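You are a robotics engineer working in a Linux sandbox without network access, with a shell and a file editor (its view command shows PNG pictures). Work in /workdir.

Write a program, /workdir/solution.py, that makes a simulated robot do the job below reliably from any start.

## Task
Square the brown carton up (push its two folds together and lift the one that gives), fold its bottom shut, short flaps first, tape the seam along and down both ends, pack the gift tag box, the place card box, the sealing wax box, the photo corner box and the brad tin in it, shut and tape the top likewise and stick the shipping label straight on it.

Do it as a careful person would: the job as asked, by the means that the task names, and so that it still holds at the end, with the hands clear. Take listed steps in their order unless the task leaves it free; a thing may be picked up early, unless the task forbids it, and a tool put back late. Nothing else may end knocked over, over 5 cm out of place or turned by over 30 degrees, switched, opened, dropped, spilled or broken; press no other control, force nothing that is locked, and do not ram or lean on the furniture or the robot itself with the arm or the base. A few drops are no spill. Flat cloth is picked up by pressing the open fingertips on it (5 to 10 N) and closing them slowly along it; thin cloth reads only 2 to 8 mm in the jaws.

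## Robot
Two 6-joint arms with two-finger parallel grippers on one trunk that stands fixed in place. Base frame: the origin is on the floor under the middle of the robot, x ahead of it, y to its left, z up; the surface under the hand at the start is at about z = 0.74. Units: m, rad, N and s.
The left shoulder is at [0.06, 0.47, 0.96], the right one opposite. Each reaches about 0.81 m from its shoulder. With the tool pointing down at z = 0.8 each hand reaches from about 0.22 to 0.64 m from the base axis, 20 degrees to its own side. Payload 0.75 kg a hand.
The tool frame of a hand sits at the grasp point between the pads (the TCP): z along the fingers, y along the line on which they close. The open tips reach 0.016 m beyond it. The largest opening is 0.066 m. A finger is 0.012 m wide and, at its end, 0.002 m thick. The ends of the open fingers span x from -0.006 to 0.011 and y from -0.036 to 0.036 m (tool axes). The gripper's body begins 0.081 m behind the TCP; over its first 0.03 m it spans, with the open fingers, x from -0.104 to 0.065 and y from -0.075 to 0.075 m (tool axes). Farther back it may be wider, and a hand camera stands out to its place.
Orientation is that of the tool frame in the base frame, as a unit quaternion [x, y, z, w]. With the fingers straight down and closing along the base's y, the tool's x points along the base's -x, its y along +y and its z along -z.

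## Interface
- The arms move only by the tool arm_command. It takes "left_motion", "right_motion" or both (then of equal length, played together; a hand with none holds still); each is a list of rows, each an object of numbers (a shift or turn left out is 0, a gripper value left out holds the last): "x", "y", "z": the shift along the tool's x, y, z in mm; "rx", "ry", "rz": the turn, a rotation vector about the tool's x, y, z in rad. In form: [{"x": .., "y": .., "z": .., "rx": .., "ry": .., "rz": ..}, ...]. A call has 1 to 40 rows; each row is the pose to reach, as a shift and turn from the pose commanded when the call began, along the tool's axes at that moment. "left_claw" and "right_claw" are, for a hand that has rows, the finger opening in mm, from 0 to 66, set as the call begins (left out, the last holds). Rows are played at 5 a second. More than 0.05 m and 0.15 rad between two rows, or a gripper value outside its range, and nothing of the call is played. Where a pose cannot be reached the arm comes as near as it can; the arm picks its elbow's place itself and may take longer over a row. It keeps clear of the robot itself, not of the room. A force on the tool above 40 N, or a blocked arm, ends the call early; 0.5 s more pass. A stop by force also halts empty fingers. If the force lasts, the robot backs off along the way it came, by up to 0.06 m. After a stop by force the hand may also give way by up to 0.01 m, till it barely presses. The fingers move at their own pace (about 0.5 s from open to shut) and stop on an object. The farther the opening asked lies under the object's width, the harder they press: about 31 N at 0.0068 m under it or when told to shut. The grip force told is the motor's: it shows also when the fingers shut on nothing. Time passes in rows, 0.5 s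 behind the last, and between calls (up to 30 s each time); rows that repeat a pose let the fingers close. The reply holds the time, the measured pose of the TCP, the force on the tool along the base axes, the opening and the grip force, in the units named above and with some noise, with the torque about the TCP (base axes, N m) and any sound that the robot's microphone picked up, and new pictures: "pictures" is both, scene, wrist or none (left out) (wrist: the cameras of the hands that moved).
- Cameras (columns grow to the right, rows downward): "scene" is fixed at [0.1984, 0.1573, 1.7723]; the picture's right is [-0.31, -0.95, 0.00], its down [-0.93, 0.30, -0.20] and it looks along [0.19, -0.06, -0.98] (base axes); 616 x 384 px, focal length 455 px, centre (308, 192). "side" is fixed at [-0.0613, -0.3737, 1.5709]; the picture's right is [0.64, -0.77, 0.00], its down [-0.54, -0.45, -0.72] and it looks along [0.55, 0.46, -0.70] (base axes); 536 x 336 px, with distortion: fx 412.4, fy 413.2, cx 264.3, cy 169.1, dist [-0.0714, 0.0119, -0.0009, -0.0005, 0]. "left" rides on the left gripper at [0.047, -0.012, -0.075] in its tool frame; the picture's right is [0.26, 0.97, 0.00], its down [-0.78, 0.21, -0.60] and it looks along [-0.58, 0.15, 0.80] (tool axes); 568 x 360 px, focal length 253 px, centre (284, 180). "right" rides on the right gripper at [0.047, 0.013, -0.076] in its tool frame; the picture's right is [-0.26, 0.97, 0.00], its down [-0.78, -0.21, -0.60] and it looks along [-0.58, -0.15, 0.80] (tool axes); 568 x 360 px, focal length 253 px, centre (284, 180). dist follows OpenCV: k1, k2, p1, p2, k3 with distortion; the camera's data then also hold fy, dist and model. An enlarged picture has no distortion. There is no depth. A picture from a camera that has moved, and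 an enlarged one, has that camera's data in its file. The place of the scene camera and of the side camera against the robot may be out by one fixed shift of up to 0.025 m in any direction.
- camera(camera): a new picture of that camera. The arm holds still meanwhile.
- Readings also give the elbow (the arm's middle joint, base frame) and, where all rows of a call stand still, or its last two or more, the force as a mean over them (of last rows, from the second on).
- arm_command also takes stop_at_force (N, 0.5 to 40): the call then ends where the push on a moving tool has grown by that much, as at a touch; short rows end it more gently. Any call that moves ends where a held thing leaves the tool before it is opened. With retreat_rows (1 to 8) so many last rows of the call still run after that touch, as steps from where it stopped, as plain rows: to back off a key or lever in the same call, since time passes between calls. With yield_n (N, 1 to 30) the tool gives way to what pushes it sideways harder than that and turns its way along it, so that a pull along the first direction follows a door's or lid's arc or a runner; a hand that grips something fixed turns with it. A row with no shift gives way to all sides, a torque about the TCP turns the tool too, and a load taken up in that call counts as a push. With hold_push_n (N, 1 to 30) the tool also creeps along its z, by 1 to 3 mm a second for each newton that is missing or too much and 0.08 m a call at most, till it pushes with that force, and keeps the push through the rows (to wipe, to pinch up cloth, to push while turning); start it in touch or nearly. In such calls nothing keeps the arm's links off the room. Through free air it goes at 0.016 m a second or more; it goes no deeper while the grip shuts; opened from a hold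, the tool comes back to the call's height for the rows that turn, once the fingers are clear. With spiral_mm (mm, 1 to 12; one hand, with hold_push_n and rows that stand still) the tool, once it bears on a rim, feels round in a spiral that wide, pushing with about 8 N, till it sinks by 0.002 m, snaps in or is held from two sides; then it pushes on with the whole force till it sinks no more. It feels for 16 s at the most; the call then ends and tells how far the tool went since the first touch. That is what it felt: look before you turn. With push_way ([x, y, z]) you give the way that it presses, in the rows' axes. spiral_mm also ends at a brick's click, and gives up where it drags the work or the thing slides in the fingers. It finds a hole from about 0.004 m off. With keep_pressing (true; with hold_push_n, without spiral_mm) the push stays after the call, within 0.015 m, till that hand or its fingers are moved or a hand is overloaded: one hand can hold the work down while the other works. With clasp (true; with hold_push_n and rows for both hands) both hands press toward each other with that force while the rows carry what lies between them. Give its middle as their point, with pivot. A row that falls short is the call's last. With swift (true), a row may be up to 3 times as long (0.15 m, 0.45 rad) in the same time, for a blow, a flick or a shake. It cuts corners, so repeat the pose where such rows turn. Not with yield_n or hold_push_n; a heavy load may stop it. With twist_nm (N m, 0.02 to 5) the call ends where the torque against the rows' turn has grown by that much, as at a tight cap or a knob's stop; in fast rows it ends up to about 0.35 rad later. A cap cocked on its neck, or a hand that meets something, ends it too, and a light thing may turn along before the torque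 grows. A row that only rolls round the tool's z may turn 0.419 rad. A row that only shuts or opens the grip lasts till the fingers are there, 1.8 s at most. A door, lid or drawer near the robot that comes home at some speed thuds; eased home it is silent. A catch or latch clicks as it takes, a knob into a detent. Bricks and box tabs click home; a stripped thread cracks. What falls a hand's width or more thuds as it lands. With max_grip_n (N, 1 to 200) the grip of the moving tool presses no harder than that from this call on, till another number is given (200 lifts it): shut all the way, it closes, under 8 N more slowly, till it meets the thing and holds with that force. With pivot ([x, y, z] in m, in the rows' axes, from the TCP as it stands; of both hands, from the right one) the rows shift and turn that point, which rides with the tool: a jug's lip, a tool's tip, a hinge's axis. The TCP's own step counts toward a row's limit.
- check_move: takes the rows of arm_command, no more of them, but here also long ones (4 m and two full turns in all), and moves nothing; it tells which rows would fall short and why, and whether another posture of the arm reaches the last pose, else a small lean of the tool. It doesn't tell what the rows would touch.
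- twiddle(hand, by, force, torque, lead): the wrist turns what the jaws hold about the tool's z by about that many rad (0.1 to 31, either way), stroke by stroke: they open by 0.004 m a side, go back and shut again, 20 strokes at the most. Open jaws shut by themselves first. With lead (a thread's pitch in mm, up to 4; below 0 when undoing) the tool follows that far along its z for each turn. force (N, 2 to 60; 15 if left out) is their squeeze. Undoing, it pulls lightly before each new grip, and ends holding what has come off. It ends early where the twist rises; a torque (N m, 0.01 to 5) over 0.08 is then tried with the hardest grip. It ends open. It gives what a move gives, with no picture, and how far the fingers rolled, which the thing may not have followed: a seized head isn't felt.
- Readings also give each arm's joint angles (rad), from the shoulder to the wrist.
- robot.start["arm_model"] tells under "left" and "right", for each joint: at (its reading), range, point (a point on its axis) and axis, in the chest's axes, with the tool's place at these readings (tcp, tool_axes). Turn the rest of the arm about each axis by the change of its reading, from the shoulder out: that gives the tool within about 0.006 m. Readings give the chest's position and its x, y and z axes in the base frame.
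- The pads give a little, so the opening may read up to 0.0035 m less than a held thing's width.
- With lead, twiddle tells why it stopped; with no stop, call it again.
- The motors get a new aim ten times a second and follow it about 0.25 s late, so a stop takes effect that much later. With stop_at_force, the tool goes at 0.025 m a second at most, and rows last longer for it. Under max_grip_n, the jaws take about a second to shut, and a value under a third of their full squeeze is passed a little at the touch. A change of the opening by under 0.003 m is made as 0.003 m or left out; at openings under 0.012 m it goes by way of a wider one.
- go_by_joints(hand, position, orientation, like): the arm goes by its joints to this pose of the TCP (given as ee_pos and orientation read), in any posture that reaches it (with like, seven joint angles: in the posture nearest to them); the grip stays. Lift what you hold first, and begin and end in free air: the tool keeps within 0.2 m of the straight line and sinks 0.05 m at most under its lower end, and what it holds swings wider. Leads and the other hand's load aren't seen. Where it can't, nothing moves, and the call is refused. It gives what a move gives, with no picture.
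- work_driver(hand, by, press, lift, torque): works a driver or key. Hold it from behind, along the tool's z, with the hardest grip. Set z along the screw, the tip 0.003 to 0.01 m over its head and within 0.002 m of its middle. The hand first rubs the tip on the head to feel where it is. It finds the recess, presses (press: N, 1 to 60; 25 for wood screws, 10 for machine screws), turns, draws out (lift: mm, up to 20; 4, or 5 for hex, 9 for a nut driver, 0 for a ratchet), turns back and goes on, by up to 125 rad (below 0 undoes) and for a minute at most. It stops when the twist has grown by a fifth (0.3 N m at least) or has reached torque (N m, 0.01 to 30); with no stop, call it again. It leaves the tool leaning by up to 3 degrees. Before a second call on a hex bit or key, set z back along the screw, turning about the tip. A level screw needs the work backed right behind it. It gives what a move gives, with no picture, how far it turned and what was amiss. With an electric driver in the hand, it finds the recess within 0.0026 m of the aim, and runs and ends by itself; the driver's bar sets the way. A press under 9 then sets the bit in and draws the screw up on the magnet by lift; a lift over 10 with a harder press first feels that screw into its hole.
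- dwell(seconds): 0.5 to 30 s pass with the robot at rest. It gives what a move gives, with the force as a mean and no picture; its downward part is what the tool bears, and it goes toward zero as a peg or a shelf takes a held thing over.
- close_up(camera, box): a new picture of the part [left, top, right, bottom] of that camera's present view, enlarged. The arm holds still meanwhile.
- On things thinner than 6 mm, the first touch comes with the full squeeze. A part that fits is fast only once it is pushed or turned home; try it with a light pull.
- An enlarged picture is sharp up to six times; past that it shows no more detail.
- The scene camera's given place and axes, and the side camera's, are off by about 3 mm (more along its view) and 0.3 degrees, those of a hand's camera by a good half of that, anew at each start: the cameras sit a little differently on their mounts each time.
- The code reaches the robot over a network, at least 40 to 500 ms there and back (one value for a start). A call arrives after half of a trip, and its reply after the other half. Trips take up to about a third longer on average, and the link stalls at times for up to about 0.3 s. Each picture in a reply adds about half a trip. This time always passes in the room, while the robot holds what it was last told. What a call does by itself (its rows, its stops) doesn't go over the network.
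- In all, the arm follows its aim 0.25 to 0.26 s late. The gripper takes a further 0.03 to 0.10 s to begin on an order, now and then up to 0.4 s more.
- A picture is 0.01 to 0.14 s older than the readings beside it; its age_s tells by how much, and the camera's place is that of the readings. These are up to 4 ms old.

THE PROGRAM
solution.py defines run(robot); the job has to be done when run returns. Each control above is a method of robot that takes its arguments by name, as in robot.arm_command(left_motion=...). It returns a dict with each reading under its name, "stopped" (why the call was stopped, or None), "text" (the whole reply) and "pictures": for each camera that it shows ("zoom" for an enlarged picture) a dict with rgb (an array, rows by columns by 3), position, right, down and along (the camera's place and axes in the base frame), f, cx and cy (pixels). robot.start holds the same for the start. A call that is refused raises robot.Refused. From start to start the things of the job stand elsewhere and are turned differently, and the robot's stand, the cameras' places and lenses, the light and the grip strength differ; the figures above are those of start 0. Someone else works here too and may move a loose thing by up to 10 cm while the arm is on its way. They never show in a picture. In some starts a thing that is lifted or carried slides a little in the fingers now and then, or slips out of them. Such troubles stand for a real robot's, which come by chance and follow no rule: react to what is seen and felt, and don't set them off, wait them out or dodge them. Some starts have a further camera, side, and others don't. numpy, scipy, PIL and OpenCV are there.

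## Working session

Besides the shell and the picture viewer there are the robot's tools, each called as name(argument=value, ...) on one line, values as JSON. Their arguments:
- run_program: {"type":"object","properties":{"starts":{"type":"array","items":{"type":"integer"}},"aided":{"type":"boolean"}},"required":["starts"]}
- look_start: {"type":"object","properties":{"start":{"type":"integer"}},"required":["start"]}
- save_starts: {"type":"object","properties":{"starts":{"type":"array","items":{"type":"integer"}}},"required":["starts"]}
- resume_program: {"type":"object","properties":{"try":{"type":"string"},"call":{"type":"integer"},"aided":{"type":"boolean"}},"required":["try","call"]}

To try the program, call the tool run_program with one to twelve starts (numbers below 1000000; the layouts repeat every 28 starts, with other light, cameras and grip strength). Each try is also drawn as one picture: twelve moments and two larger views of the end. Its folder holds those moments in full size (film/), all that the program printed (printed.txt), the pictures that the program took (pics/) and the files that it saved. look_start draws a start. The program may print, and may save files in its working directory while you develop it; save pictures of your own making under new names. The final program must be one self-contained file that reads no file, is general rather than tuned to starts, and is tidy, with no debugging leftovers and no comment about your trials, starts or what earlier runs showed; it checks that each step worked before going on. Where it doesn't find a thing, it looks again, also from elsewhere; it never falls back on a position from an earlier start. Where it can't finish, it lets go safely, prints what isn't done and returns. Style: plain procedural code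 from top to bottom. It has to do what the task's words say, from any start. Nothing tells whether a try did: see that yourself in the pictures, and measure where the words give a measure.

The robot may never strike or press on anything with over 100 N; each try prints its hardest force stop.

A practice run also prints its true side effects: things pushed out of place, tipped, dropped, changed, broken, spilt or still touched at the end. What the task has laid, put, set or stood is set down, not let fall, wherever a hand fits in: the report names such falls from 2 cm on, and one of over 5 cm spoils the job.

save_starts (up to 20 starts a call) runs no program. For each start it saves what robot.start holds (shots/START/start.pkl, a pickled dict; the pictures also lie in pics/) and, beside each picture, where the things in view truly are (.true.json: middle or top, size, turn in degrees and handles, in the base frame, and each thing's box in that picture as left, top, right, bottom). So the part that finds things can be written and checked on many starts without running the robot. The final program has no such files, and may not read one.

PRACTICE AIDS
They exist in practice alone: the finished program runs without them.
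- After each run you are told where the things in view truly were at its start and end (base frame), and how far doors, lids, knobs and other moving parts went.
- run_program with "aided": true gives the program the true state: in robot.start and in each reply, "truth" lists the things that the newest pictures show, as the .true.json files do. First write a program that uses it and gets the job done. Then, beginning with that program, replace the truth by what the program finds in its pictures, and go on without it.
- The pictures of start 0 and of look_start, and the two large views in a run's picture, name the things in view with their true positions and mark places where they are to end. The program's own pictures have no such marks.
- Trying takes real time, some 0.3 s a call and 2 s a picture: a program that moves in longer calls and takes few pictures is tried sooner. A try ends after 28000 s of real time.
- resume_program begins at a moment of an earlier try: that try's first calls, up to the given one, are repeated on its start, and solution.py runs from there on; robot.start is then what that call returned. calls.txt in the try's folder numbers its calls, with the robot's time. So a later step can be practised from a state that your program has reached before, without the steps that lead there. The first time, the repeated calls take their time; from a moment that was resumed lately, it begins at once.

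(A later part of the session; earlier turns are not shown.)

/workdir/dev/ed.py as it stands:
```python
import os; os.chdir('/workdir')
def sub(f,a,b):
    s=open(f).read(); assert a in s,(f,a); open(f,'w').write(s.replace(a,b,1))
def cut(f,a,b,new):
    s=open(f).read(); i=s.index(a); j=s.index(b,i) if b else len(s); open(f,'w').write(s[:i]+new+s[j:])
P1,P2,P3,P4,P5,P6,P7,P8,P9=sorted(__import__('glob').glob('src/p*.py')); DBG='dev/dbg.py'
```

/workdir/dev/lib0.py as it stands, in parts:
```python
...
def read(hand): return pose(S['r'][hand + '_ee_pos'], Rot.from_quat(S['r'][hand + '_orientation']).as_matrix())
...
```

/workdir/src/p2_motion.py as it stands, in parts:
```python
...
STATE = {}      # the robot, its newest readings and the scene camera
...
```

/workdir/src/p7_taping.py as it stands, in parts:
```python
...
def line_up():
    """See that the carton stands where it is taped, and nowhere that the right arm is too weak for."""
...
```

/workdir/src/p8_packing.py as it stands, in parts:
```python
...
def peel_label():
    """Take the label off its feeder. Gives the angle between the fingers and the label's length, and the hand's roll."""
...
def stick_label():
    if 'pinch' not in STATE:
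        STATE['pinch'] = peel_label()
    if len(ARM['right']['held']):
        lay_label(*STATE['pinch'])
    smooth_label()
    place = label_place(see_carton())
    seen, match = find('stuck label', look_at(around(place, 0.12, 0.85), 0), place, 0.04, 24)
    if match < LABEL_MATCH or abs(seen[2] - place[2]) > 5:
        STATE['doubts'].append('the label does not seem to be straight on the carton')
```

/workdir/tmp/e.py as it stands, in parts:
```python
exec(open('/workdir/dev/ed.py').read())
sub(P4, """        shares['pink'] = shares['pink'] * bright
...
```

```bash
cd /workdir && cat src/p2_motion.py
```

```text
# ------------------------------------------------------------------ the arms

STATE = {}      # the robot, its newest readings and the scene camera
ARM = {}        # for each hand: calibration, aim, command and what it bears
BLOCKS = {}     # for each thing, the boxes that the hands keep clear of

HOME = np.array([-0.85, -0.3, 2.0, 0.0, 1.25, 0.0])
STIFFNESS = np.array([110, 106, 150, 30, 60, 20.])
# A joint's lag in degrees: constant, per N m of weight, friction, and friction per N m.
LAG = np.array([[0.05, 0, 0.15, 0], [0.2, 0.1, 0.5, 0.068], [0.15, 0.025, 0.4, 0.016],
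                [0, 0.2, 0.2, 0], [0, 0.2, 0.22, 0], [0, 0, 0.25, 0]])
LAG_SPREAD = np.array([[0.1, 0, 0.05, 0], [0.2, 0.06, 0.1, 0.015], [0.2, 0.04, 0.1, 0.01],
                       [0.15, 0.2, 0.08, 0], [0.15, 0.2, 0.08, 0], [0.2, 0, 0.1, 0]])
FINGERTIP = np.array([0, 0, 0.016])
NO_FORCE = (FINGERTIP, np.zeros(3))


def call(control, **arguments):
    reply = getattr(STATE['robot'], control)(**arguments)
    STATE['readings'].update(reply)
    return reply


def joints(hand):
    return np.delete(STATE['readings'][hand + '_joint angles'], 2)


def width(hand):
    return STATE['readings'][hand + '_width']


def actual(hand):
    """Where the tool truly is: the joint readings, put right by the calibration."""
    return forward(hand, joints(hand) + ARM[hand]['offset'])


def fingertip(hand):
    return apply(actual(hand), FINGERTIP)


def aim(hand):
    return forward(hand, ARM[hand]['q'])


def begin(robot):
    STATE.update(robot=robot, readings=dict(robot.start), doubts=[])
    for hand in SIDE:
        q = joints(hand)
        ARM[hand] = dict(offset=np.zeros(6), q=q, way=np.zeros(6), bias=np.zeros(6), lag=LAG.copy(), seen=[],
                         command=nominal(hand, q), load=NO_FORCE, push=NO_FORCE, held=np.zeros((0, 3)), opening=0.066)
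    BLOCKS['table'] = [((0.9, 0, 0), 0.8, 2.0, TABLE)]
    BLOCKS['trunk'] = [((-0.2, 0, 0), 0.37, 0.62, 0.833)] + [((*s[:2], 0), 0.075, 0.075, 1.0) for s in SHOULDER.values()]


def distance(points, spot, a, b, top):
    """The least distance of the points from a box that stands at a spot, with this half length, half width and top."""
    p = (points - [spot[0], spot[1], top]) @ rot(Z, spot[2] * DEG)
    d = np.c_[np.abs(p[:, 0]) - a, np.abs(p[:, 1]) - b, p[:, 2]]
    return (np.linalg.norm(np.maximum(d, 0), axis=1) + np.minimum(d.max(1), 0)).min()


def clearance(points, skip=()):
    """The least distance of the points from the known things."""
    return min(distance(points, *box) for name, boxes in BLOCKS.items() if name not in skip for box in boxes)


def room(hand, poses, opening=None, skip=()):
    """The least clearance of a hand, with what it holds, over these poses."""
    points = np.vstack([hand_points(hand, ARM[hand]['opening'] if opening is None else opening), ARM[hand]['held']])
    return clearance(np.vstack([apply(T, points) for T in poses]), skip)


def sag(hand, way):
    """How far the fingertips sink for each metre that they are held back while pushing this way."""
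    points, axes, T = links(hand, ARM[hand]['q'])
    levers = np.cross(axes, apply(T, FINGERTIP) - points)
    give = levers.T @ (levers @ way / STIFFNESS)
    return give[2] / (give @ way)


def torques(hand, q):
    """The joint torques from the arm's own weight, and those from what the hand bears and pushes."""
    points, axes, T = links(hand, q)

    def of(p, force):
        return np.einsum('ij,ij->i', np.cross(p - points, force), axes)

    own = (of(points[0] + 0.7 * (points[2] - points[0]), -7.8 * Z) * [1, 1, 0, 0, 0, 0]
           + of((points[2] + points[3]) / 2, -10.9 * Z) * [1, 1, 1, 0, 0, 0] + of(apply(T, [-0.013, 0, -0.115]), -11 * Z))
    return own, sum(of(apply(T, p), -force) for p, force in (ARM[hand]['load'], ARM[hand]['push']))


def lag_terms(hand):
    arm = ARM[hand]
    own, outer = torques(hand, arm['q'])
    return np.c_[np.ones(6), own, -arm['way'], -arm['way'] * np.abs(own + outer)], outer / STIFFNESS


def command_for(hand, q):
    """Take q as the new aim and give the joint angles to ask for, allowing for sag, friction and pushing."""
    arm = ARM[hand]
    arm['way'] = np.clip(arm['way'] + (q - arm['q']) / (0.25 * DEG), -1, 1)
    arm['q'] = q
    terms, give = lag_terms(hand)
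    return q - arm['offset'] - (terms * arm['lag']).sum(1) * DEG - give + arm['bias']


def learn_lag(hand, before, asked):
    """Refit the lag of the joints that have just made a free move."""
    arm = ARM[hand]
    if arm['push'][1].any():
        return
    q = joints(hand)
    terms, give = lag_terms(hand)
    error = (q - asked - give) / DEG
    usable = (np.abs(q - before) > 0.7 * DEG) & (np.abs(arm['way']) > 0.99) & (np.abs(error - (terms * arm['lag']).sum(1)) < 1.5)
    usable[[3, 5]] &= abs(q[4]) > 0.3
    arm['seen'] = arm['seen'][-99:] + [(terms * usable[:, None], error * usable)]
    weight = 4 * 0.97 ** np.arange(len(arm['seen']))[::-1]
    for j in range(6):
        A = np.array([t[j] for t, _ in arm['seen']])
        left = (np.array([e[j] for _, e in arm['seen']]) - A @ LAG[j]) * weight
        A = A * LAG_SPREAD[j] * weight[:, None]
        arm['lag'][j] = LAG[j] + LAG_SPREAD[j] * np.linalg.solve(A.T @ A + np.eye(4), A.T @ left)


def push(hand, force, at=FINGERTIP):
    """From the next move on, the hand presses with this force at this point of the tool."""
    ARM[hand]['push'] = (np.asarray(at, float), np.asarray(force, float))


def hop(hand, q, last_resort=False):
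    """Go to these joint angles in one move by the joints."""
    arm = ARM[hand]
    kept, before = dict(arm), joints(hand)
    arm['bias'] = np.zeros(6)
    asked = np.clip(command_for(hand, q), LIMITS[:, 0] + 0.01, LIMITS[:, 1] - 0.01)
    T = nominal(hand, asked)
    try:
        reply = call('go_by_joints', hand=hand, position=T[:3, 3].tolist(), like=np.insert(asked, 2, 0).tolist(),
                     orientation=Rotation.from_matrix(T[:3, :3]).as_quat().tolist())
    except STATE['robot'].Refused:
        arm.update(kept)
        if np.abs(q - arm['q']).max() < 0.3:
            if last_resort:
                raise Failed(f'the {hand} arm found no way') from None
            return play({hand: np.linspace(arm['q'], q, 5)[1:]})
        hop(hand, (arm['q'] + q) / 2, last_resort)
        return hop(hand, q, last_resort)
    arm['command'] = T
    if reply['stopped']:
        halted(hand)
        if 'held thing' not in reply['stopped']:
            raise Failed(reply['stopped'])
        return hop(hand, q, last_resort)
    learn_lag(hand, before, asked)


def halted(hand):
    """After a stop, the aim is where the arm has come to."""
    q = joints(hand)
    ARM[hand].update(q=q + ARM[hand]['offset'], way=np.zeros(6), command=nominal(hand, q))


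def travel(hand, goal, skip=()):
    """Go to these joint angles through free air, raising the arm on the way as far as it needs."""
    start = ARM[hand]['q']
    ways = []
    for lift in (0, 0.15, 0.3, 0.5, 0.7):
        up = np.array([0, lift, 0, 0, 0, 0])
        stops = [start, start - up, goal - up, goal] if lift else [start, goal]
        path = np.vstack([np.linspace(a, b, int(np.abs(b - a).max() / 0.08) + 2) for a, b in zip(stops, stops[1:])])
        free = room(hand, [forward(hand, q) for q in path], skip=skip)
        ways.append((free - 0.01 * lift, stops))
        if free > min(0.04, room(hand, [aim(hand), forward(hand, goal)], skip=skip) - 0.004):
            break
    stops = max(ways, key=lambda way: way[0])[1]
    for a, b in zip(stops, stops[1:]):
        for q in np.linspace(a, b, int(np.abs(b - a).max() / 1.8) + 2)[1:]:
            hop(hand, q)


def play(paths, hold=0, **options):
    """Follow joint paths of equal length by rows, with one hand or both."""
    paths = {hand: list(path) + [path[-1]] * hold for hand, path in paths.items()}
    before = {hand: joints(hand) for hand in paths}
    rows = {hand: [ARM[hand]['command']] for hand in paths}
    count = len(next(iter(paths.values())))
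    for i in range(count):
        asked = {hand: command_for(hand, path[i]) for hand, path in paths.items()}
        ends = {hand: nominal(hand, q) for hand, q in asked.items()}
        n = 1 + int(max(np.max(np.divide(gap(rows[hand][-1], T), (0.048, 0.145))) for hand, T in ends.items()))
        for hand, T in ends.items():
            rows[hand] += [between(rows[hand][-1], T, (k + 1) / n) for k in range(n)]
    for first in range(1, len(next(iter(rows.values()))), 40):
        motions = {}
        for hand in paths:
            steps = [inverse(ARM[hand]['command']) @ T for T in rows[hand][first:first + 40]]
            motions[hand + '_motion'] = [dict(zip(('x', 'y', 'z', 'rx', 'ry', 'rz'),
                                                  np.r_[1000 * D[:3, 3], turn_of(D[:3, :3])].tolist())) for D in steps]
        reply = call('arm_command', **motions, **options)
        for hand in paths:
            ARM[hand]['command'] = rows[hand][first:first + 40][-1]
        STATE['sounds'] = STATE.get('sounds', '') + ' '.join(s for s in reply['text'].split('\n') if s.startswith('heard'))
        if reply['stopped'] or 'short by' in reply['text']:
            return carry_on(paths, reply['stopped'], options)
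    for hand in paths:
        learn_lag(hand, before[hand], asked[hand])


def carry_on(paths, stopped, options):
    """After a call has ended early: give up if a hand met something, else take up the paths again."""
    for hand in paths:
        halted(hand)
    if stopped and 'held thing' not in stopped:
        for hand in paths:
            push(hand, np.zeros(3))
            hop(hand, ARM[hand]['q'], True)
        raise Failed(stopped)
    apart = sum(np.array([np.add(*gap(aim(hand), forward(hand, q))) for q in path]) for hand, path in paths.items())
    nearest_row = min(int(np.argmin(apart)) + 1, len(apart) - 1)
    for hand, path in paths.items():
        hop(hand, path[nearest_row], True)
    if nearest_row + 1 < len(apart):
        play({hand: path[nearest_row + 1:] for hand, path in paths.items()}, **options)


def trace(starts, ways, step=0.03, turn=0.1):
    """Joint paths, in time with each other, along straight lines through the poses of each hand."""
    count = max(len(way) for way in ways.values())
    ways = {hand: [forward(hand, starts[hand])] + list(way) + [way[-1]] * (count - len(way)) for hand, way in ways.items()}
    paths = {hand: [starts[hand]] for hand in ways}
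    for i in range(count):
        n = 1 + int(max(np.max(np.divide(gap(way[i], way[i + 1]), (step, turn))) for way in ways.values()) - 1e-3)
        for hand, way in ways.items():
            for k in range(n):
                paths[hand].append(nearest(hand, between(way[i], way[i + 1], (k + 1) / n), paths[hand][-1]))
    return {hand: np.array(path[1:]) for hand, path in paths.items()}


def go(step=0.03, turn=0.1, hold=0, **ways):
    """Move the named hands along straight lines to a pose, or through a list of poses."""
    ways = {hand: [way] if isinstance(way, np.ndarray) else way for hand, way in ways.items()}
    paths = trace({hand: ARM[hand]['q'] for hand in ways}, ways, step, turn)
    for hand, path in paths.items():
        if min(slack(q - ARM[hand]['offset']) for q in path) < 0:
            raise Failed(f'a joint of the {hand} arm would come to its end')
    play(paths, hold)


def together(stations):
    """Turn a list of {hand: pose} into {hand: list of poses}."""
    return {hand: [station[hand] for station in stations] for hand in stations[0]}


def ease(hand, way):
    """The best posture to begin this way in, and how well the arm gets through it: below 0, it doesn't."""
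    stretch = 6 * (0.598 - max(np.linalg.norm(wrist_of(T) - SHOULDER[hand]) for T in way))
    options = []
    for start in postures(hand, way[0]):
        try:
            path = trace({hand: start}, {hand: way}, 0.06, 0.25)[hand]
        except Failed:
            break
        score = min(min(slack(q - ARM[hand]['offset']) for q in path) - 0.04, np.abs(path[:, 4]).min() - 0.15, stretch, 0.25)
        options.append((score - 0.003 * np.abs(start - ARM[hand]['q']).max(), start))
    return max(options, key=lambda option: option[0], default=(min(stretch, -0.04), None))


def spare(hand, way, opening=None, skip=()):
    """How much a hand has to spare on this way, in its joints and in room: below 0, it doesn't get through."""
    return min(ease(hand, way)[0], 8 * room(hand, way, opening, skip))


def choose(hand, ways, opening=None, skip=(), enough=0.08):
    """The first of these ways that the hand has enough to spare on, else the best of them."""
    rated = []
    for way in ways:
        rated.append((spare(hand, way, opening, skip), way))
        if rated[-1][0] >= enough:
            break
    return max(rated, key=lambda option: option[0])[1]


def best_plan(margins, starts, steps):
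    """The values that leave the most to spare in all the margins, searched from the best of the starts."""
    def tightness(x):
        return np.log(np.exp(-np.clip(margins(x), -2, 2) / 0.02).sum())

    start = np.array(min(starts, key=tightness), float)
    simplex = start + np.vstack([np.zeros(len(steps)), np.diag(steps)])
    return minimize(tightness, start, method='Nelder-Mead', options=dict(initial_simplex=simplex, maxfev=25 * len(steps))).x


def approach(hand, way, opening=None, skip=()):
    """Travel to the first of these poses, in a posture from which the others can be reached."""
    start = ease(hand, way)[1]
    if start is None:
        raise Failed(f'the {hand} hand cannot reach {np.round(way[0][:3, 3], 2)}')
    travel(hand, start, skip)
    if opening is not None:
        jaws(**{hand: opening})


def blocked(hand):
    """Whether the hand has come to rest on something on its way down."""
    return actual(hand)[2, 3] - aim(hand)[2, 3] > 0.009


def settle(*hands):
    """Take out what is left between aim and actual place."""
    for _ in range(3):
        off = [hand for hand in hands if gap(actual(hand), aim(hand))[0] > 0.0015 and not blocked(hand)]
        if not off:
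            return
        for hand in off:
            arm = ARM[hand]
            error = arm['q'] - joints(hand) - arm['offset']
            error = np.clip(error, -DEG, DEG) * (np.abs(error) > 0.1 * DEG)
            arm['bias'] = arm['bias'] + error
            arm['way'] = np.where(error != 0, np.sign(error), arm['way'])
        play({hand: [ARM[hand]['q']] for hand in off})


def let_down(step, **goals):
    """Come down to these poses; the last few millimetres by the shoulders alone, which stop the most exactly.

    A hand that hardly follows has come to rest on something, and is not pressed on it."""
    def lower(hand, by):
        ARM[hand]['bias'] = ARM[hand]['bias'] + np.eye(6)[1] * by / np.linalg.norm((goals[hand][:3, 3] - SHOULDER[hand])[:2])

    def over(hand):
        return (fingertip(hand) - apply(goals[hand], FINGERTIP))[2]

    for hand in goals:
        lower(hand, -0.003)
    go(step, **goals)
    high = list(goals)
    for _ in range(3):
        steps = {hand: min(over(hand), 0.005) for hand in high if 0.0006 < over(hand) < 0.008}
        if not steps:
            return
        before = {hand: over(hand) for hand in steps}
        for hand, by in steps.items():
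            lower(hand, by)
        play({hand: [ARM[hand]['q']] for hand in steps})
        for hand, by in steps.items():
            if by > 0.002 and before[hand] - over(hand) < 0.3 * by:
                lower(hand, -by)
                high.remove(hand)


def jaws(**openings):
    """Set the named hands' openings, in m."""
    for hand, opening in openings.items():
        ARM[hand]['opening'] = opening
    play({hand: [ARM[hand]['q']] for hand in openings}, 2, **{hand + '_claw': 1000 * w for hand, w in openings.items()})


def park(*hands):
    for hand in hands or SIDE:
        if np.abs(ARM[hand]['q'] - HOME).max() > 0.01:
            travel(hand, HOME)
```

```bash
cd /workdir && cat src/p7_taping.py | sed -n '/^def press/,$p'; sed -n '/^def shove/,$p' src/p5_carton.py
```

```text
def press(hand, T, force):
    """Come down on the carton at this pose and stay there, pressing."""
    go(0.015, **{hand: shifted(T, 0.018 * Z)})
    push(hand, -Z)
    go(0.01, **{hand: T})
    push(hand, -force * Z)
    go(hold=2, **{hand: T})


def roll(stations, step, force=(0, 0, 0)):
    """Take the gun's roller through these stations, pressing with this force."""
    grip = gripped(GUN['seat'])
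    push('right', force, grip[:3, 3])
    go(step, right=rolling(SPOT['carton'], stations, grip))


def run_tape():
    """One strip, up the right-hand end wall and along most of the seam, while the left hand holds the carton.

    It first holds it in the middle, so that the roller can't tip it, and later makes way for the roller."""
    approach('left', [shifted(holding(SPOT['carton']), up * Z) for up in (0.1, 0)], 0.066)
    if not still_there():
        raise Failed('the carton has been moved')
    spot, a = SPOT['carton'], heading(SPOT['carton'][2])
    go(left=shifted(holding(spot, 0.005), 0.09 * Z))
    press('left', holding(spot, 0.005), 12)
    expect_carton(STATE['stance'], spot, [90] * 4)
    travel('right', taping_path(spot)[0])
    roll(TO_WALL[:2], 0.03)
    check_grip()
    GUN['runs'] += 1
    roll(TO_WALL[2:], 0.008)
    settle('right')
    for force in (3, 4, 5):
        roll(UP_WALL[:1], 0.004, force * a)
    for _ in range(3):
        beyond = (fingertip('right') - apply(aim('right'), FINGERTIP)) @ a
        if beyond < 0.004:
            break
        SPOT['carton'][:2] += min(beyond - 0.002, 0.007) * a[:2]
        roll(UP_WALL[:1], 0.004, 5 * a)
    roll(UP_WALL[1:], 0.005, 4.5 * a)
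    roll(TO_TOP[:1], 0.01)
    see_grip()
    roll(TO_TOP[1:], 0.005)
    roll(ALONG_TOP[:1], 0.008, -6 * Z)
    rise('left', by=0.018)
    press('left', holding(spot), 12)
    roll(ALONG_TOP[1:], 0.008, -6 * Z)
    roll(TEAR_OFF, 0.01)
    see_grip()
    travel('right', CARRY[2])
    rise('left', by=0.06)
    park('left')


def contrast(picture, places):
    """How much redder, bluer and lighter the carton is near its middle than beside it: for both sides, at each (along, up)."""
    def tones(acrosses):
        points = np.array([[on_top(SPOT['carton'], along, across, up) for across in acrosses] for along, up in places])
        return np.median([sample(picture, image, points, np.nan) for image in colours(picture)], axis=2)

    return np.array([tones(side * np.linspace(0.004, 0.016, 4)) - tones(side * np.linspace(0.04, 0.056, 5)) for side in (1, -1)])


def strip_holds():
    """Look at the strip: on the seam with the scene camera, on the end wall with the right hand's.

    Tape is less blue than the card, unless it shines; the gap between open flaps is dark."""
    spot = see_carton()
    seam = contrast(look_at(around(spot, 0.13, 0.91), 0), [(along, 0) for along in np.arange(-0.105, 0.02, 0.01)])
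    views = [[tip(on_top(spot, 0.0003 * turn - 0.16, -0.0007 * turn, 0.03), tool(spot[2] - turn, tilt))]
             for turn in (0, 25, 50) for tilt in (25, 10)]
    approach('right', choose('right', views, 0.066), 0.066)
    wall = contrast(take('right'), [(-LENGTH / 2, up) for up in np.arange(-0.032, -0.007, 0.004)])
    park('right')
    on_seam = (np.linalg.norm(seam, axis=1) > 0.045) & (seam[:, 2] > -0.33)
    return on_seam.all(0).mean() > 0.65 and (wall[:, 1] < -0.13).any(0).mean() > 0.8


def line_up():
    """See that the carton stands where it is taped, and nowhere that the right arm is too weak for."""
    for _ in range(3):
        if apart(see_carton(), PLACE['taping']) > 0.03:
            swing_to(PLACE['taping'])
        if gun_spare(taping_path(SPOT['carton']), ())[2] > 0:
            return
        PLACE['taping'] = PLACE['taping'] - [0.003, 0, 4]
        swing_to(PLACE['taping'])


def lay_strip():
    while not (GUN['runs'] and strip_holds()):
        if GUN['runs'] == 3:
            STATE['doubts'].append('a strip of tape does not seem to hold')
            break
        tidy_gun()
        line_up()
        pick_gun()
        run_tape()
        put_gun_back()
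    GUN['runs'] = 0
    for _ in range(3):
        if not attempt(tidy_gun):
            break
        let_go()


def turn_round():
    swing_to(PLACE['taping'] - [0, 0, 180])
    expect_carton(STATE['stance'], SPOT['carton'][:3] + [0, 0, 180])
def shove(by):
    """Push the lying carton along the table with one hand's fingertips, so far to the left."""
    spot, hand = SPOT['carton'][:3], 'right' if by > 0 else 'left'
    side = SIDE[hand]
    wall = side * LENGTH / 2 - 0.06 * np.cos(SPOT['carton'][3] * DEG)
    way = choose(hand, [[tip(at(spot, wall + shift, 0, z), tool(spot[2] + 90 + 90 * side + turn, tilt))
                         for shift, z in ((0.025 * side, 0.92), (0.025 * side, 0.775), (by, 0.775), (by + 0.03 * side, 0.79), (by + 0.03 * side, 0.92))]
                        for tilt in (40, 50) for turn in (0, 20 * side)], 0, ('carton',))
    approach(hand, way, 0)
    if still_there():
        go(0.02, **{hand: way[1]})
        go(0.01, **{hand: way[2:]})
        expect_carton('lying', np.r_[at(spot, by, 0, 0)[:2], spot[2]], wall=SPOT['carton'][3])
    park(hand)
    see_carton()


def stand_on_top():
    goal = PLACE['middle']
    if STATE['stance'] == 'lying':
        for _ in range(3):
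            spot = SPOT['carton'][:3]
            by = (goal - spot)[:2] @ heading(spot[2])[:2]
            if abs(by) < 0.015 or min(spare(hand, [T], 0.046, ('carton',)) for hand, T in clasp(spot, 0, 0.853, 0, 0.03).items()) > -0.02:
                break
            shove(by)
        turn_over('inverted', 0, 0.853, goal + [0.025, 0, 0], 0.864, 0.92)
    picture = look_at(around(goal, 0.24, 0.97), 0)
    lying, standing = (fit_carton([picture], stance, np.r_[goal, 85, np.zeros(4)], 0.12, 18) for stance in ('lying', 'inverted'))
    if lying[2] > standing[2]:
        expect_carton('lying', lying[0], wall=lying[0][3])
        raise Failed('the carton did not turn over')
    expect_carton('inverted', standing[0])


def swinging_ways(hand, spot, end, line, reach, count=2):
    """Ways for shut fingertips to push a wall round, ahead of its middle, then close in on it and shift it to the end spot."""
    side, turn = SIDE[hand], end[2] - spot[2]
    stations = [(0, 0, 0.02, 0.05), (0, 0, 0.02, 0), *[(t, 0, 0.003, 0) for t in np.linspace(0, 1, count)],
                (1, 0, -0.004, 0), (1, 1, -0.004, 0), (1, 1, 0.02, 0), (1, 1, 0.02, 0.05)]

    def fingers(turned, shift, off, up, tilt, follow):
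        now, lead = line + turned * turn, np.clip((1 - turned) * turn, -22, 22)
        p = on_top(spot + shift * (end - spot), 0, 0, up - 0.022) + side * (reach + off) / np.cos(lead * DEG) * heading(now + lead)
        return tip(p, tool(follow * (now - 90) - 90 * side, tilt))

    return [[fingers(*station, tilt, follow) for station in stations] for follow in (0.5, 0.3) for tilt in (45, 38, 55)]


def best_stroke(goal):
    """Of the strokes that the arms can make: how much nearer the best brings the carton to the goal, its ways, and where it ends."""
    spot, strokes = SPOT['carton'][:3], [(0, None, None)]
    for quarter, reach in ((0, LENGTH / 2), (90, BREADTH / 2)):
        line = (spot[2] + quarter) % 180
        for part in (1, 0.5, 0) * int(abs(line - 90) < 62):
            turn = part * (np.clip(line + goal[2] - spot[2], 36, 144) - line)
            along = heading(line + turn)
            end = spot + along * (along @ (goal - spot)) + turn * Z
            ways = {hand: choose(hand, swinging_ways(hand, spot, end, line, reach, 19), 0, ('carton',)) for hand in SIDE}
            if all(ease(hand, way)[1] is not None for hand, way in ways.items()):
                strokes.append((apart(spot, goal) - apart(end, goal), ways, end))
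                break
    return max(strokes, key=lambda stroke: stroke[0])


def swing_to(goal):
    """Take the carton between two fingertips and turn it, stroke by stroke, until it stands at the goal."""
    for _ in range(9):
        gain, ways, end = best_stroke(goal)
        if gain < 0.014:
            return park()
        come_near(ways, 0)
        if not still_there():
            continue
        go(**{hand: way[1] for hand, way in ways.items()})
        go(0.006, **{hand: way[2] for hand, way in ways.items()})
        go(0.012, **{hand: way[3:] for hand, way in ways.items()})
        expect_carton(STATE['stance'], end)
        see_carton()
    raise Failed('the carton could not be turned round')


def stand_upright():
    goal = PLACE['middle']
    if STATE['stance'] == 'inverted':
        swing_to(goal)
        turn_over('on its side', -0.03, 0.864, goal + [0.02, 0, 0], 0.8465, 0.915)
    if STATE['stance'] == 'on its side':
        turn_over('upright', -0.033, 0.851, goal + [0.0325, 0, 0], 0.824, 0.9)
```

```bash
cd /workdir && ./lg 149_start89 "lay_strip4|carton|FAILED|thud|taped|MARK" 200 | sed -n '/MARK lay_strip3/,/MARK stick_label/p' | head -70
```

```text
(no output)
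```

```bash
cd /workdir && cat lg; grep -n "" runs/149_start89/log.txt | sed -n '/MARK lay_strip3/,/MARK stick_label/p' | cut -c1-170 | grep -v "gun scene\|carton [0-9]" | head -70; grep "carton [0-9]" runs/149_start89/log.txt | tail -22 | cut -c1-150
```

```text
#!/bin/bash
# ./lg run [from-pattern] : compact log
cd /workdir; sed -n "/${2:-.}/,\$p" runs/$1*/log.txt | grep -v "heard: rip\|m0\.[89][0-9]$\|m1.00$" | cut -c1-${3:-170}
127:1044 MARK lay_strip3 call 551 real 656
131:1054 tape gun right 132 [ 474 -255] -0.2 m0.96
132:1070 grip 133 F24 seat [-1.4  0.  -0.8  2.2] w21.9 roller [-267  230  -14]
133:1078 grip 135 F23 seat [-1.6 -0.   0.3  5.7] w21.9 roller [-226   90  172]
135:1099 grip 138 F23 seat [-0.  -0.   4.6  4.3] w22.1 roller [-150   -5   -9]
136:1106 heard: rip
137:1112 heard: rip
138:1117 grip 140 F22 seat [0.1 0.  4.2 5.8] w21.9 roller [-109   -2   38]
139:1123 heard: rip
140:1132 heard: rip, rip
141:1136 heard: rip, snap
142:1136 grip 142 F23 seat [0.2 0.  2.3 5.8] w21.9 roller [-66   1  61]
143:1151 grip 144 F23 seat [ 5.2  0.  14.7  8.3] w21.9 roller [-142  166  170]
144:1156 grip 146 F23 seat [0.6 0.  3.9 2.8] w21.9 roller [-302  206    2]
145:1163 grip 148 F23 seat [0.9 0.  4.9 2.4] w21.9 roller [-272  220  -13]
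147:1181 taped scene 151 [1. 1.]
148:1186 taped right 152 [1. 1.]
151:1189 MARK turn_round2 call 635 real 780
158:1261 MARK lay_strip4 call 665 real 821
162:1270 tape gun right 164 [ 480 -256] -1.2 m0.96
163:1287 grip 165 F23 seat [ 0.5  0.  -0.8 -0.7] w21.9 roller [-257  236  -13]
164:1294 grip 167 F23 seat [ 0.3 -0.  -0.3  2. ] w21.9 roller [-227   95  170]
166:1316 grip 170 F23 seat [0.8 0.  0.1 1.8] w21.9 roller [-154   -2   -6]
167:1325 heard: rip
168:1329 heard: rip
169:1335 grip 172 F23 seat [ 1.5  0.  -1.3  2.5] w21.9 roller [-109   -3   36]
170:1340 heard: rip
171:1349 heard: rip, rip
172:1353 heard: snap
173:1353 grip 174 F23 seat [ 1.5  0.  -1.8  3.7] w21.9 roller [-66   0  59]
174:1369 grip 176 F22 seat [6.3 0.  9.1 7.5] w21.9 roller [-137  168  176]
175:1374 STOP go_by_joints stopped (right hand): the held thing left the tool; the commanded pose is n l [ 267  701 1016] F[-1 -4 -3] r [ 378 -238 1039] F[ 1 -1 -5]
176:1375 FAILED lay_strip4 lay_strip Failed the tape gun has left the hand ['lay_strip:2168', 'put_gun_back:1943', 'see_grip:2585', 'see_grip:1828']
178:1380 taped scene 179 [1. 1.]
179:1386 taped right 180 [1. 1.]
183:1389 fit_gun [184] flat 1857 [ 371 -128 -164]
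184:1389 fit_gun [184] on its roll 332 [404  16  78]
185:1389 fit_gun [184] on its roll and the feeder 288 [379  27  90]
186:1389 fit_gun [184] on its back 323 [391  16  82]
187:1389 fit_gun [184] face down 287 [419  17  82]
188:1389 fit_gun [185] flat 7871 [ 371 -129 -164]
189:1389 fit_gun [185] on its roll -481 [ 358  -99 -166]
190:1389 fit_gun [185] on its roll and the feeder 56 [ 360 -103 -164]
191:1389 fit_gun [185] on its back -107 [ 364 -100 -165]
192:1389 fit_gun [185] face down 1278 [ 369 -129  -78]
193:1400 fit_gun [185, 186] flat 11686 [ 370 -129 -164]
194:1400 fit_gun [185, 186] on its roll -3945 [ 355  -96 -168]
195:1400 fit_gun [185, 186] on its roll and the feeder -3951 [ 361 -104 -164]
196:1400 fit_gun [185, 186] on its back -3412 [ 360 -102 -164]
197:1400 fit_gun [185, 186] face down 1690 [ 369 -129  -69]
199:1406 SLIDE flat  [-0.1  -0.04  1.57] [ 370 -129 -164] [ 479 -242  -81]
200:1406 SLIDE raising -0.07 [ 370 -129 -164]
206:1440 SLIDE flat  [0.06 0.05 1.47] [ 370 -129 -164] [ 472 -223  -65]
207:1440 SLIDE raising -0.07 [ 370 -129 -164]
211:1473 SLIDE flat  [0.21 0.05 1.48] [ 471 -223  -65] [ 475 -256    4]
214:1502 MARK stick_label call 787 real 1005
1181 carton 150 upright [375  44] 132.3 [91 90 90 90 90] m0.97 d [ 0 -4] 
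1200 carton 155 upright [376  45] 132.8 [91 90 90 90 90] m0.97 d [1 1] 
1213 carton 156 upright [382  38] 41.0 [94 88 90 85 89] m0.98 d [ 7 -6] 
1222 carton 157 upright [382  38] 41.0 [94 94 90 85 90] m0.98 d [0 0] 
1232 carton 158 upright [400  26] -38.7 [92 90 90 90 90] m0.99 d [ 19 -11] 
1242 carton 159 upright [400  26] -39.0 [92 90 90 90 90] m0.99 d [0 0] 
1252 carton 160 upright [380  47] -46.7 [92 90 90 90 90] m0.98 d [ 2 -3] 
1261 carton 163 upright [381  47] 132.3 [93 88 90 90 90] m0.98 d [1 0] 
1302 carton 169 upright [380  48] 132.3 [93 83 90 90 91] m0.98 d [0 1] 
1380 carton 178 upright [376  63] 131.8 [94 85 85 90 92] m0.98 d [-4 14] 
1389 carton 183 upright [376  62] 131.3 [94 84 88 90 93] m0.97 d [0 0] 
1406 carton 187 upright [377  63] 131.8 [94 84 86 90 92] m0.97 d [0 1] 
1421 carton 188 upright [376  63] 131.8 [94 84 86 90 88] m0.98 d [ 0 -1] 
1432 carton 189 upright [390  98] 88.5 [92 90 90 90 90] m0.96 d [14 -4] 
1440 carton 192 upright [390  99] 88.5 [92 90 90 90 90] m0.96 d [0 0] 
1473 carton 195 upright [390  99] 88.5 [92 90 90 90 90] m0.96 d [0 0] 
1523 carton 203 upright [391  99] 88.2 [92 90 90 90 90] m0.96 d [1 0] 
1531 carton 204 upright [391  98] 88.2 [92 90 90 90 90] m0.96 d [0 0] 
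1534 carton 205 upright [391  98] 88.2 [92 90 90 90 90] m0.96 d [0 0] 
1538 carton 206 upright [391  98] 88.2 [92 90 90 90 90] m0.96 d [0 0] 
1541 carton 207 upright [391  98] 88.2 [92 90 90 90 90] m0.96 d [0 0] 
1544 carton 208 upright [391  98] 88.2 [92 90 90 90 90] m0.96 d [0 0] 
```

```bash
cd /workdir && python3 - <<'E'
exec(open('/workdir/dev/ed.py').read())
sub(P8, """    if 'pinch' not in STATE:
        STATE['pinch'] = peel_label()
""", """    if 'pinch' not in STATE:
        line_up()
        STATE['pinch'] = peel_label()
""")
E
./mk; ./mc 149_start89 | tail -4; sed -n '1,175p' src/p8_packing.py
```

```text
look_round:43 square_up:43 stand_on_top:76 fold_shut:93 lay_strip:141 turn_round:225 lay_strip2:252 stand_upright:338 pack:385 fold_shut2:485 lay_strip3:550 turn_round2:633 lay_strip4:665 stick_label:785


# ------------------------------------------------------------------ packing

# The things are stacked in the middle, where the short flaps don't reach when they are creased. For each: its place along
# and across the carton, the height of its underside when let go, how far from its middle it is held, and the hand's least tilt.
STACK = {'gift tag box': (-0.023, 0.012, 0.758, 0.025, 18), 'sealing wax box': (0.031, 0.009, 0.76, 0.028, 18),
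         'place card box': (-0.003, 0.005, 0.783, 0.027, 10), 'photo corner box': (-0.002, -0.022, 0.811, 0.02, 0),
         'brad tin': (-0.002, 0.035, 0.811, 0, 0)}
OVER_UNDERSIDE, OVER_FLAPS = 0.008, 0.945


def opening_for(name):
    return min(0.066, ITEMS[name][1] + 0.016)


def grasping_way(name, off, tilts, lifted):
    """The left hand comes down on a thing, so far beyond its middle and as little tilted as can be, and lifts it to this height."""
    spot = SPOT[name]
    turns = (0, -25, 25, -50, 50, -75, 75) if name == 'brad tin' else spot[2] + np.array([0, -180, 180])
    ways = [[tip(np.r_[spot[:2], z + OVER_UNDERSIDE] + off * heading(turn), tool(turn, tilt))
             for z in (TRAY_FLOOR + 0.08, TRAY_FLOOR, lifted)] for tilt in tilts for turn in sorted(turns, key=abs)]
    return choose('left', ways, opening_for(name), (name, 'tray', 'table'), 0.04)


def picking_way(name):
    off, least = STACK[name][3:]
    return grasping_way(name, off, range(least, 31, 4), OVER_FLAPS)


def packing_way(spot, name, picking):
    """The left hand, tilted as it was in picking a thing up, lowers it into the carton, shifts it to its place and sets it down."""
    along, across, z, off, _ = STACK[name]
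    tilt = np.arccos(np.clip(-picking[0][2, 2], -1, 1)) / DEG
    return [tip(at(spot, shift, across + off, level + OVER_UNDERSIDE), tool(spot[2] - 90, tilt))
            for shift, level in ((0, OVER_FLAPS), (0, z + 0.03), (along, z + 0.022), (along, z))]


def make_room(names):
    """See that the carton stands where the left hand reaches into it, but is not in its way at the things."""
    pickings = {name: picking_way(name) for name in names}
    hands = np.vstack([apply(way[1], hand_points('left', 0.066)) for way in pickings.values()])

    def margins(spot):
        return ([ease('left', packing_way(spot, name, way)[::3])[0] for name, way in pickings.items()]
                + [4 * floor_room(spot), 2 * (spot[0] - STATE['mat'][0] + 0.18), 0.25 - 0.005 * abs(spot[2] - 90),
                   5 * distance(hands, spot, LENGTH / 2, BREADTH / 2, 0.915) - 0.02, spare('left', drag_way([spot]), 0.04, ('carton',))])

    if min(margins(SPOT['carton'][:3])) < 0.03:
        starts = [(x, SPOT['tray'][1] - y, 90) for x in (0.36, 0.4) for y in (0.26, 0.29, 0.32, 0.36)]
        drag_to(best_plan(margins, starts, [0.02, 0.02, 6]))


def holds(name):
    return abs(width('left') - ITEMS[name][1] + 0.001) < 0.005


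def pick_up(name, way):
    """Tells whether the left hand has lifted the thing."""
    over, down, up = STATE['picking'] = way
    approach('left', way, opening_for(name))
    if not still_in_view(name, 'left'):
        return False
    go(0.015, left=down)
    settle('left')
    if not blocked('left'):
        jaws(left=0)
    if holds(name):
        go(0.02, left=up)
    if not holds(name):
        jaws(left=opening_for(name))
        go(left=up)
        return False
    del BLOCKS[name]
    ARM['left']['held'] = apply(inverse(down) @ placed(SPOT[name]), shape_of(name)[0][0][1])
    return True


def put_thing_down():
    name = STATE['to pack'][0]
    over, down, up = STATE['picking']
    approach('left', [up, down])
    go(0.015, left=down)
    ARM['left']['held'] = np.zeros((0, 3))
    jaws(left=opening_for(name))
    go(left=up)
    remember(name, SPOT[name])


def bring_back(name):
    """Fetch a thing that has got too far off to be packed from there, and set it down where it first lay."""
    way = grasping_way(name, 0, (35, 45, 55), 0.8)
    if pick_up(name, way):
        back = placed(STATE['first spots'][name], 0.004) @ inverse(placed(SPOT[name]))
        STATE['picking'], SPOT[name] = [back @ T for T in way], STATE['first spots'][name]
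        put_thing_down()


def search_thing(name):
    """Find a thing to pack that may have fallen, however it has come to rest."""
    def best(pictures, guess, reach):
        fits = {}
        for REST[name] in ITEM_RESTS:
            fits[REST[name]] = fit(name, pictures, guess, reach, 180)
        REST[name] = max(fits, key=lambda rest: fits[rest][2])
        return fits[REST[name]][:2]

    see_carton()
    first = STATE['first spots'][name]
    for step in None, (0, 0), (0, -0.1), (0.1, 0), (-0.1, 0):
        spot = best([look_down(first[:2] + step) if step else look_at(around(first, 0.25), 0)], first, 0.3)[0]
        BLOCKS[name] = [part_of(spot, 0, 0, 0.05, 0.05, 0.85)]
        near = look_down(spot)
        park()
        spot, match = best([look_at(around(spot, 0.1), 0), near], spot, 0.05)
        if match > 0.22:
            return remember(name, spot)
    raise Failed(f'the {name} is not to be seen')


def topple(name):
    """Push over a thing that stands on its side or end, to where there is room for it."""
    (spot, a, b, top), skip = BLOCKS[name][0], (name, 'tray', 'table')
    middle = np.r_[spot[:2], top - 0.009]

    def worth(way):
        fallen = corners((-a, 0, a), way * (b + np.linspace(0, top - TRAY_FLOOR, 5)), (TRAY_FLOOR,))
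        free = min(clearance(apply(placed(spot), fallen), skip), clearance(middle[None] - way * (b + 0.02) * heading(spot[2] + 90), skip))
        return min(free, 0.005) + 0.002 * way * np.sign((STATE['first spots'][name] - spot)[:2] @ heading(spot[2] + 90)[:2]) + 0.001 * way

    toward = max((1, -1), key=worth) * heading(spot[2] + 90)
    nudge('left', middle - (b + 0.015) * toward, 0.05 * toward, name)


def pack_one(name):
    """Put one thing into the carton. Tells whether it got there."""
    if not pick_up(name, picking_way(name)):
        return False
    see_carton()
    over, *down = way = packing_way(SPOT['carton'], name, STATE['picking'])
    approach('left', way)
    if holds(name):
        go(0.015, left=down)
        settle('left')
    packed = holds(name)
    ARM['left']['held'] = np.zeros((0, 3))
    jaws(left=min(0.066, ITEMS[name][1] + 0.008))
    go(0.02, left=way[-2::-1] if packed else over)
    return packed


def pack():
    left = STATE.setdefault('to pack', list(STACK))
    STATE.setdefault('first spots', dict(SPOT))
    for _ in range(len(left) + 8):
        park()
        name, before = left[0], STATE.get('tried')
        STATE['tried'] = name
        if name == before:
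            search_thing(name)
        else:
            look_for(name, swing=88)
        if 'label' not in REST[name]:
            topple(name)
        elif ease('left', picking_way(name))[0] < -0.03:
            bring_back(name)
        else:
            make_room(left)
            if pack_one(name):
                left.pop(0)
        if not left:
            park()
            return see_carton()
    raise Failed(f'the {left[0]} could not be packed')
```

resume_program(try="149_start89", call=787)

```text
start 89: the program ran to its end; ended at 1670 s after 99 calls; force stops 0; side effects: none; picture: runs/150_start89/film.png
truly, at the start (base frame, m): brown carton middle [0.43, 0.09, 0.742], turned -90.0 degrees; gift tag box middle [0.52, 0.39, 0.759], turned -93.0 degrees; brown carton inside top [0.388, 0.09, 0.818], turned -90.0 degrees; place card box middle [0.52, 0.3, 0.76], turned -87.0 degrees; sealing wax box middle [0.385, 0.39, 0.757], turned -87.0 degrees; photo corner box middle [0.41, 0.3, 0.758], turned -93.0 degrees; brad tin middle [0.33, 0.3, 0.756], turned -90.0 degrees; shipping label middle [0.414, -0.425, 0.815], turned -90.0 degrees; order tray middle [0.435, 0.345, 0.745], turned -90.0 degrees; brown carton left bottom flap middle [0.348, 0.125, 0.748], turned to 0.0 degrees (shut 90.0, open 0.0); brown carton left wall middle [0.43, 0.125, 0.748], turned to 2.0 degrees (shut 90.0, open 0.0); brown carton back bottom flap middle [0.344, -0.06, 0.751], turned to 0.0 degrees (shut 90.0, open 0.0); brown carton front bottom flap middle [0.344, 0.09, 0.742], turned to 0.0 degrees (shut 90.0, open 0.0); brown carton left top flap middle [0.513, 0.125, 0.748], turned to 0.0 degrees (shut 90.0, open 0.0); brown carton back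 wall middle [0.43, -0.06, 0.751], turned to 178.0 degrees (shut 90.0, open 0.0); brown carton front top flap middle [0.517, 0.09, 0.742], turned to 0.0 degrees (shut 90.0, open 0.0)
truly, at the end (base frame, m): brown carton middle [0.435, 0.105, 0.79], turned -50.0 degrees; gift tag box middle [0.352, 0.051, 0.76], turned 132.0 degrees; brown carton inside top [0.377, 0.055, 0.748], turned -50.0 degrees; place card box middle [0.372, 0.045, 0.787], turned 133.0 degrees; sealing wax box middle [0.387, 0.018, 0.758], turned 132.0 degrees; photo corner box middle [0.396, 0.061, 0.815], turned 130.0 degrees; brad tin middle [0.356, 0.022, 0.813], turned 136.0 degrees; shipping label middle [0.365, 0.043, 0.84], turned -139.0 degrees; label feeder middle [0.44, -0.425, 0.777], turned -90.0 degrees
truly, parts that move: brown carton left bottom flap turns from 90 (shut) to 0 (open) degrees: 0 at the start, 0 to 162.6 on the way, 89.7 at the end; brown carton left wall turns from 90 (shut) to 0 (open) degrees: 2 at the start, 2 to 124.4 on the way, 87.4 at the end; brown carton back bottom flap turns from 90 (shut) to 0 (open) degrees: 0 at the start, -1.5 to 90.5 on the way, 90 at the end; brown carton front bottom flap turns from 90 (shut) to 0 (open) degrees: 0 at the start, -1.5 to 90.5 on the way, 90 at the end; brown carton left top flap turns from 90 (shut) to 0 (open) degrees: 0 at the start, 0 to 162.3 on the way, 97.3 at the end; brown carton back wall turns from 90 (shut) to 0 (open) degrees: 178 at the start, 55.6 to 178 on the way, 92.6 at the end; brown carton front top flap turns from 90 (shut) to 0 (open) degrees: 0 at the start, -0.2 to 90.5 on the way, 90.5 at the end; brown carton back top flap turns from 90 (shut) to 0 (open) degrees: 0 at the start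, -1.7 to 90.4 on the way, 90.4 at the end
DONE []
```

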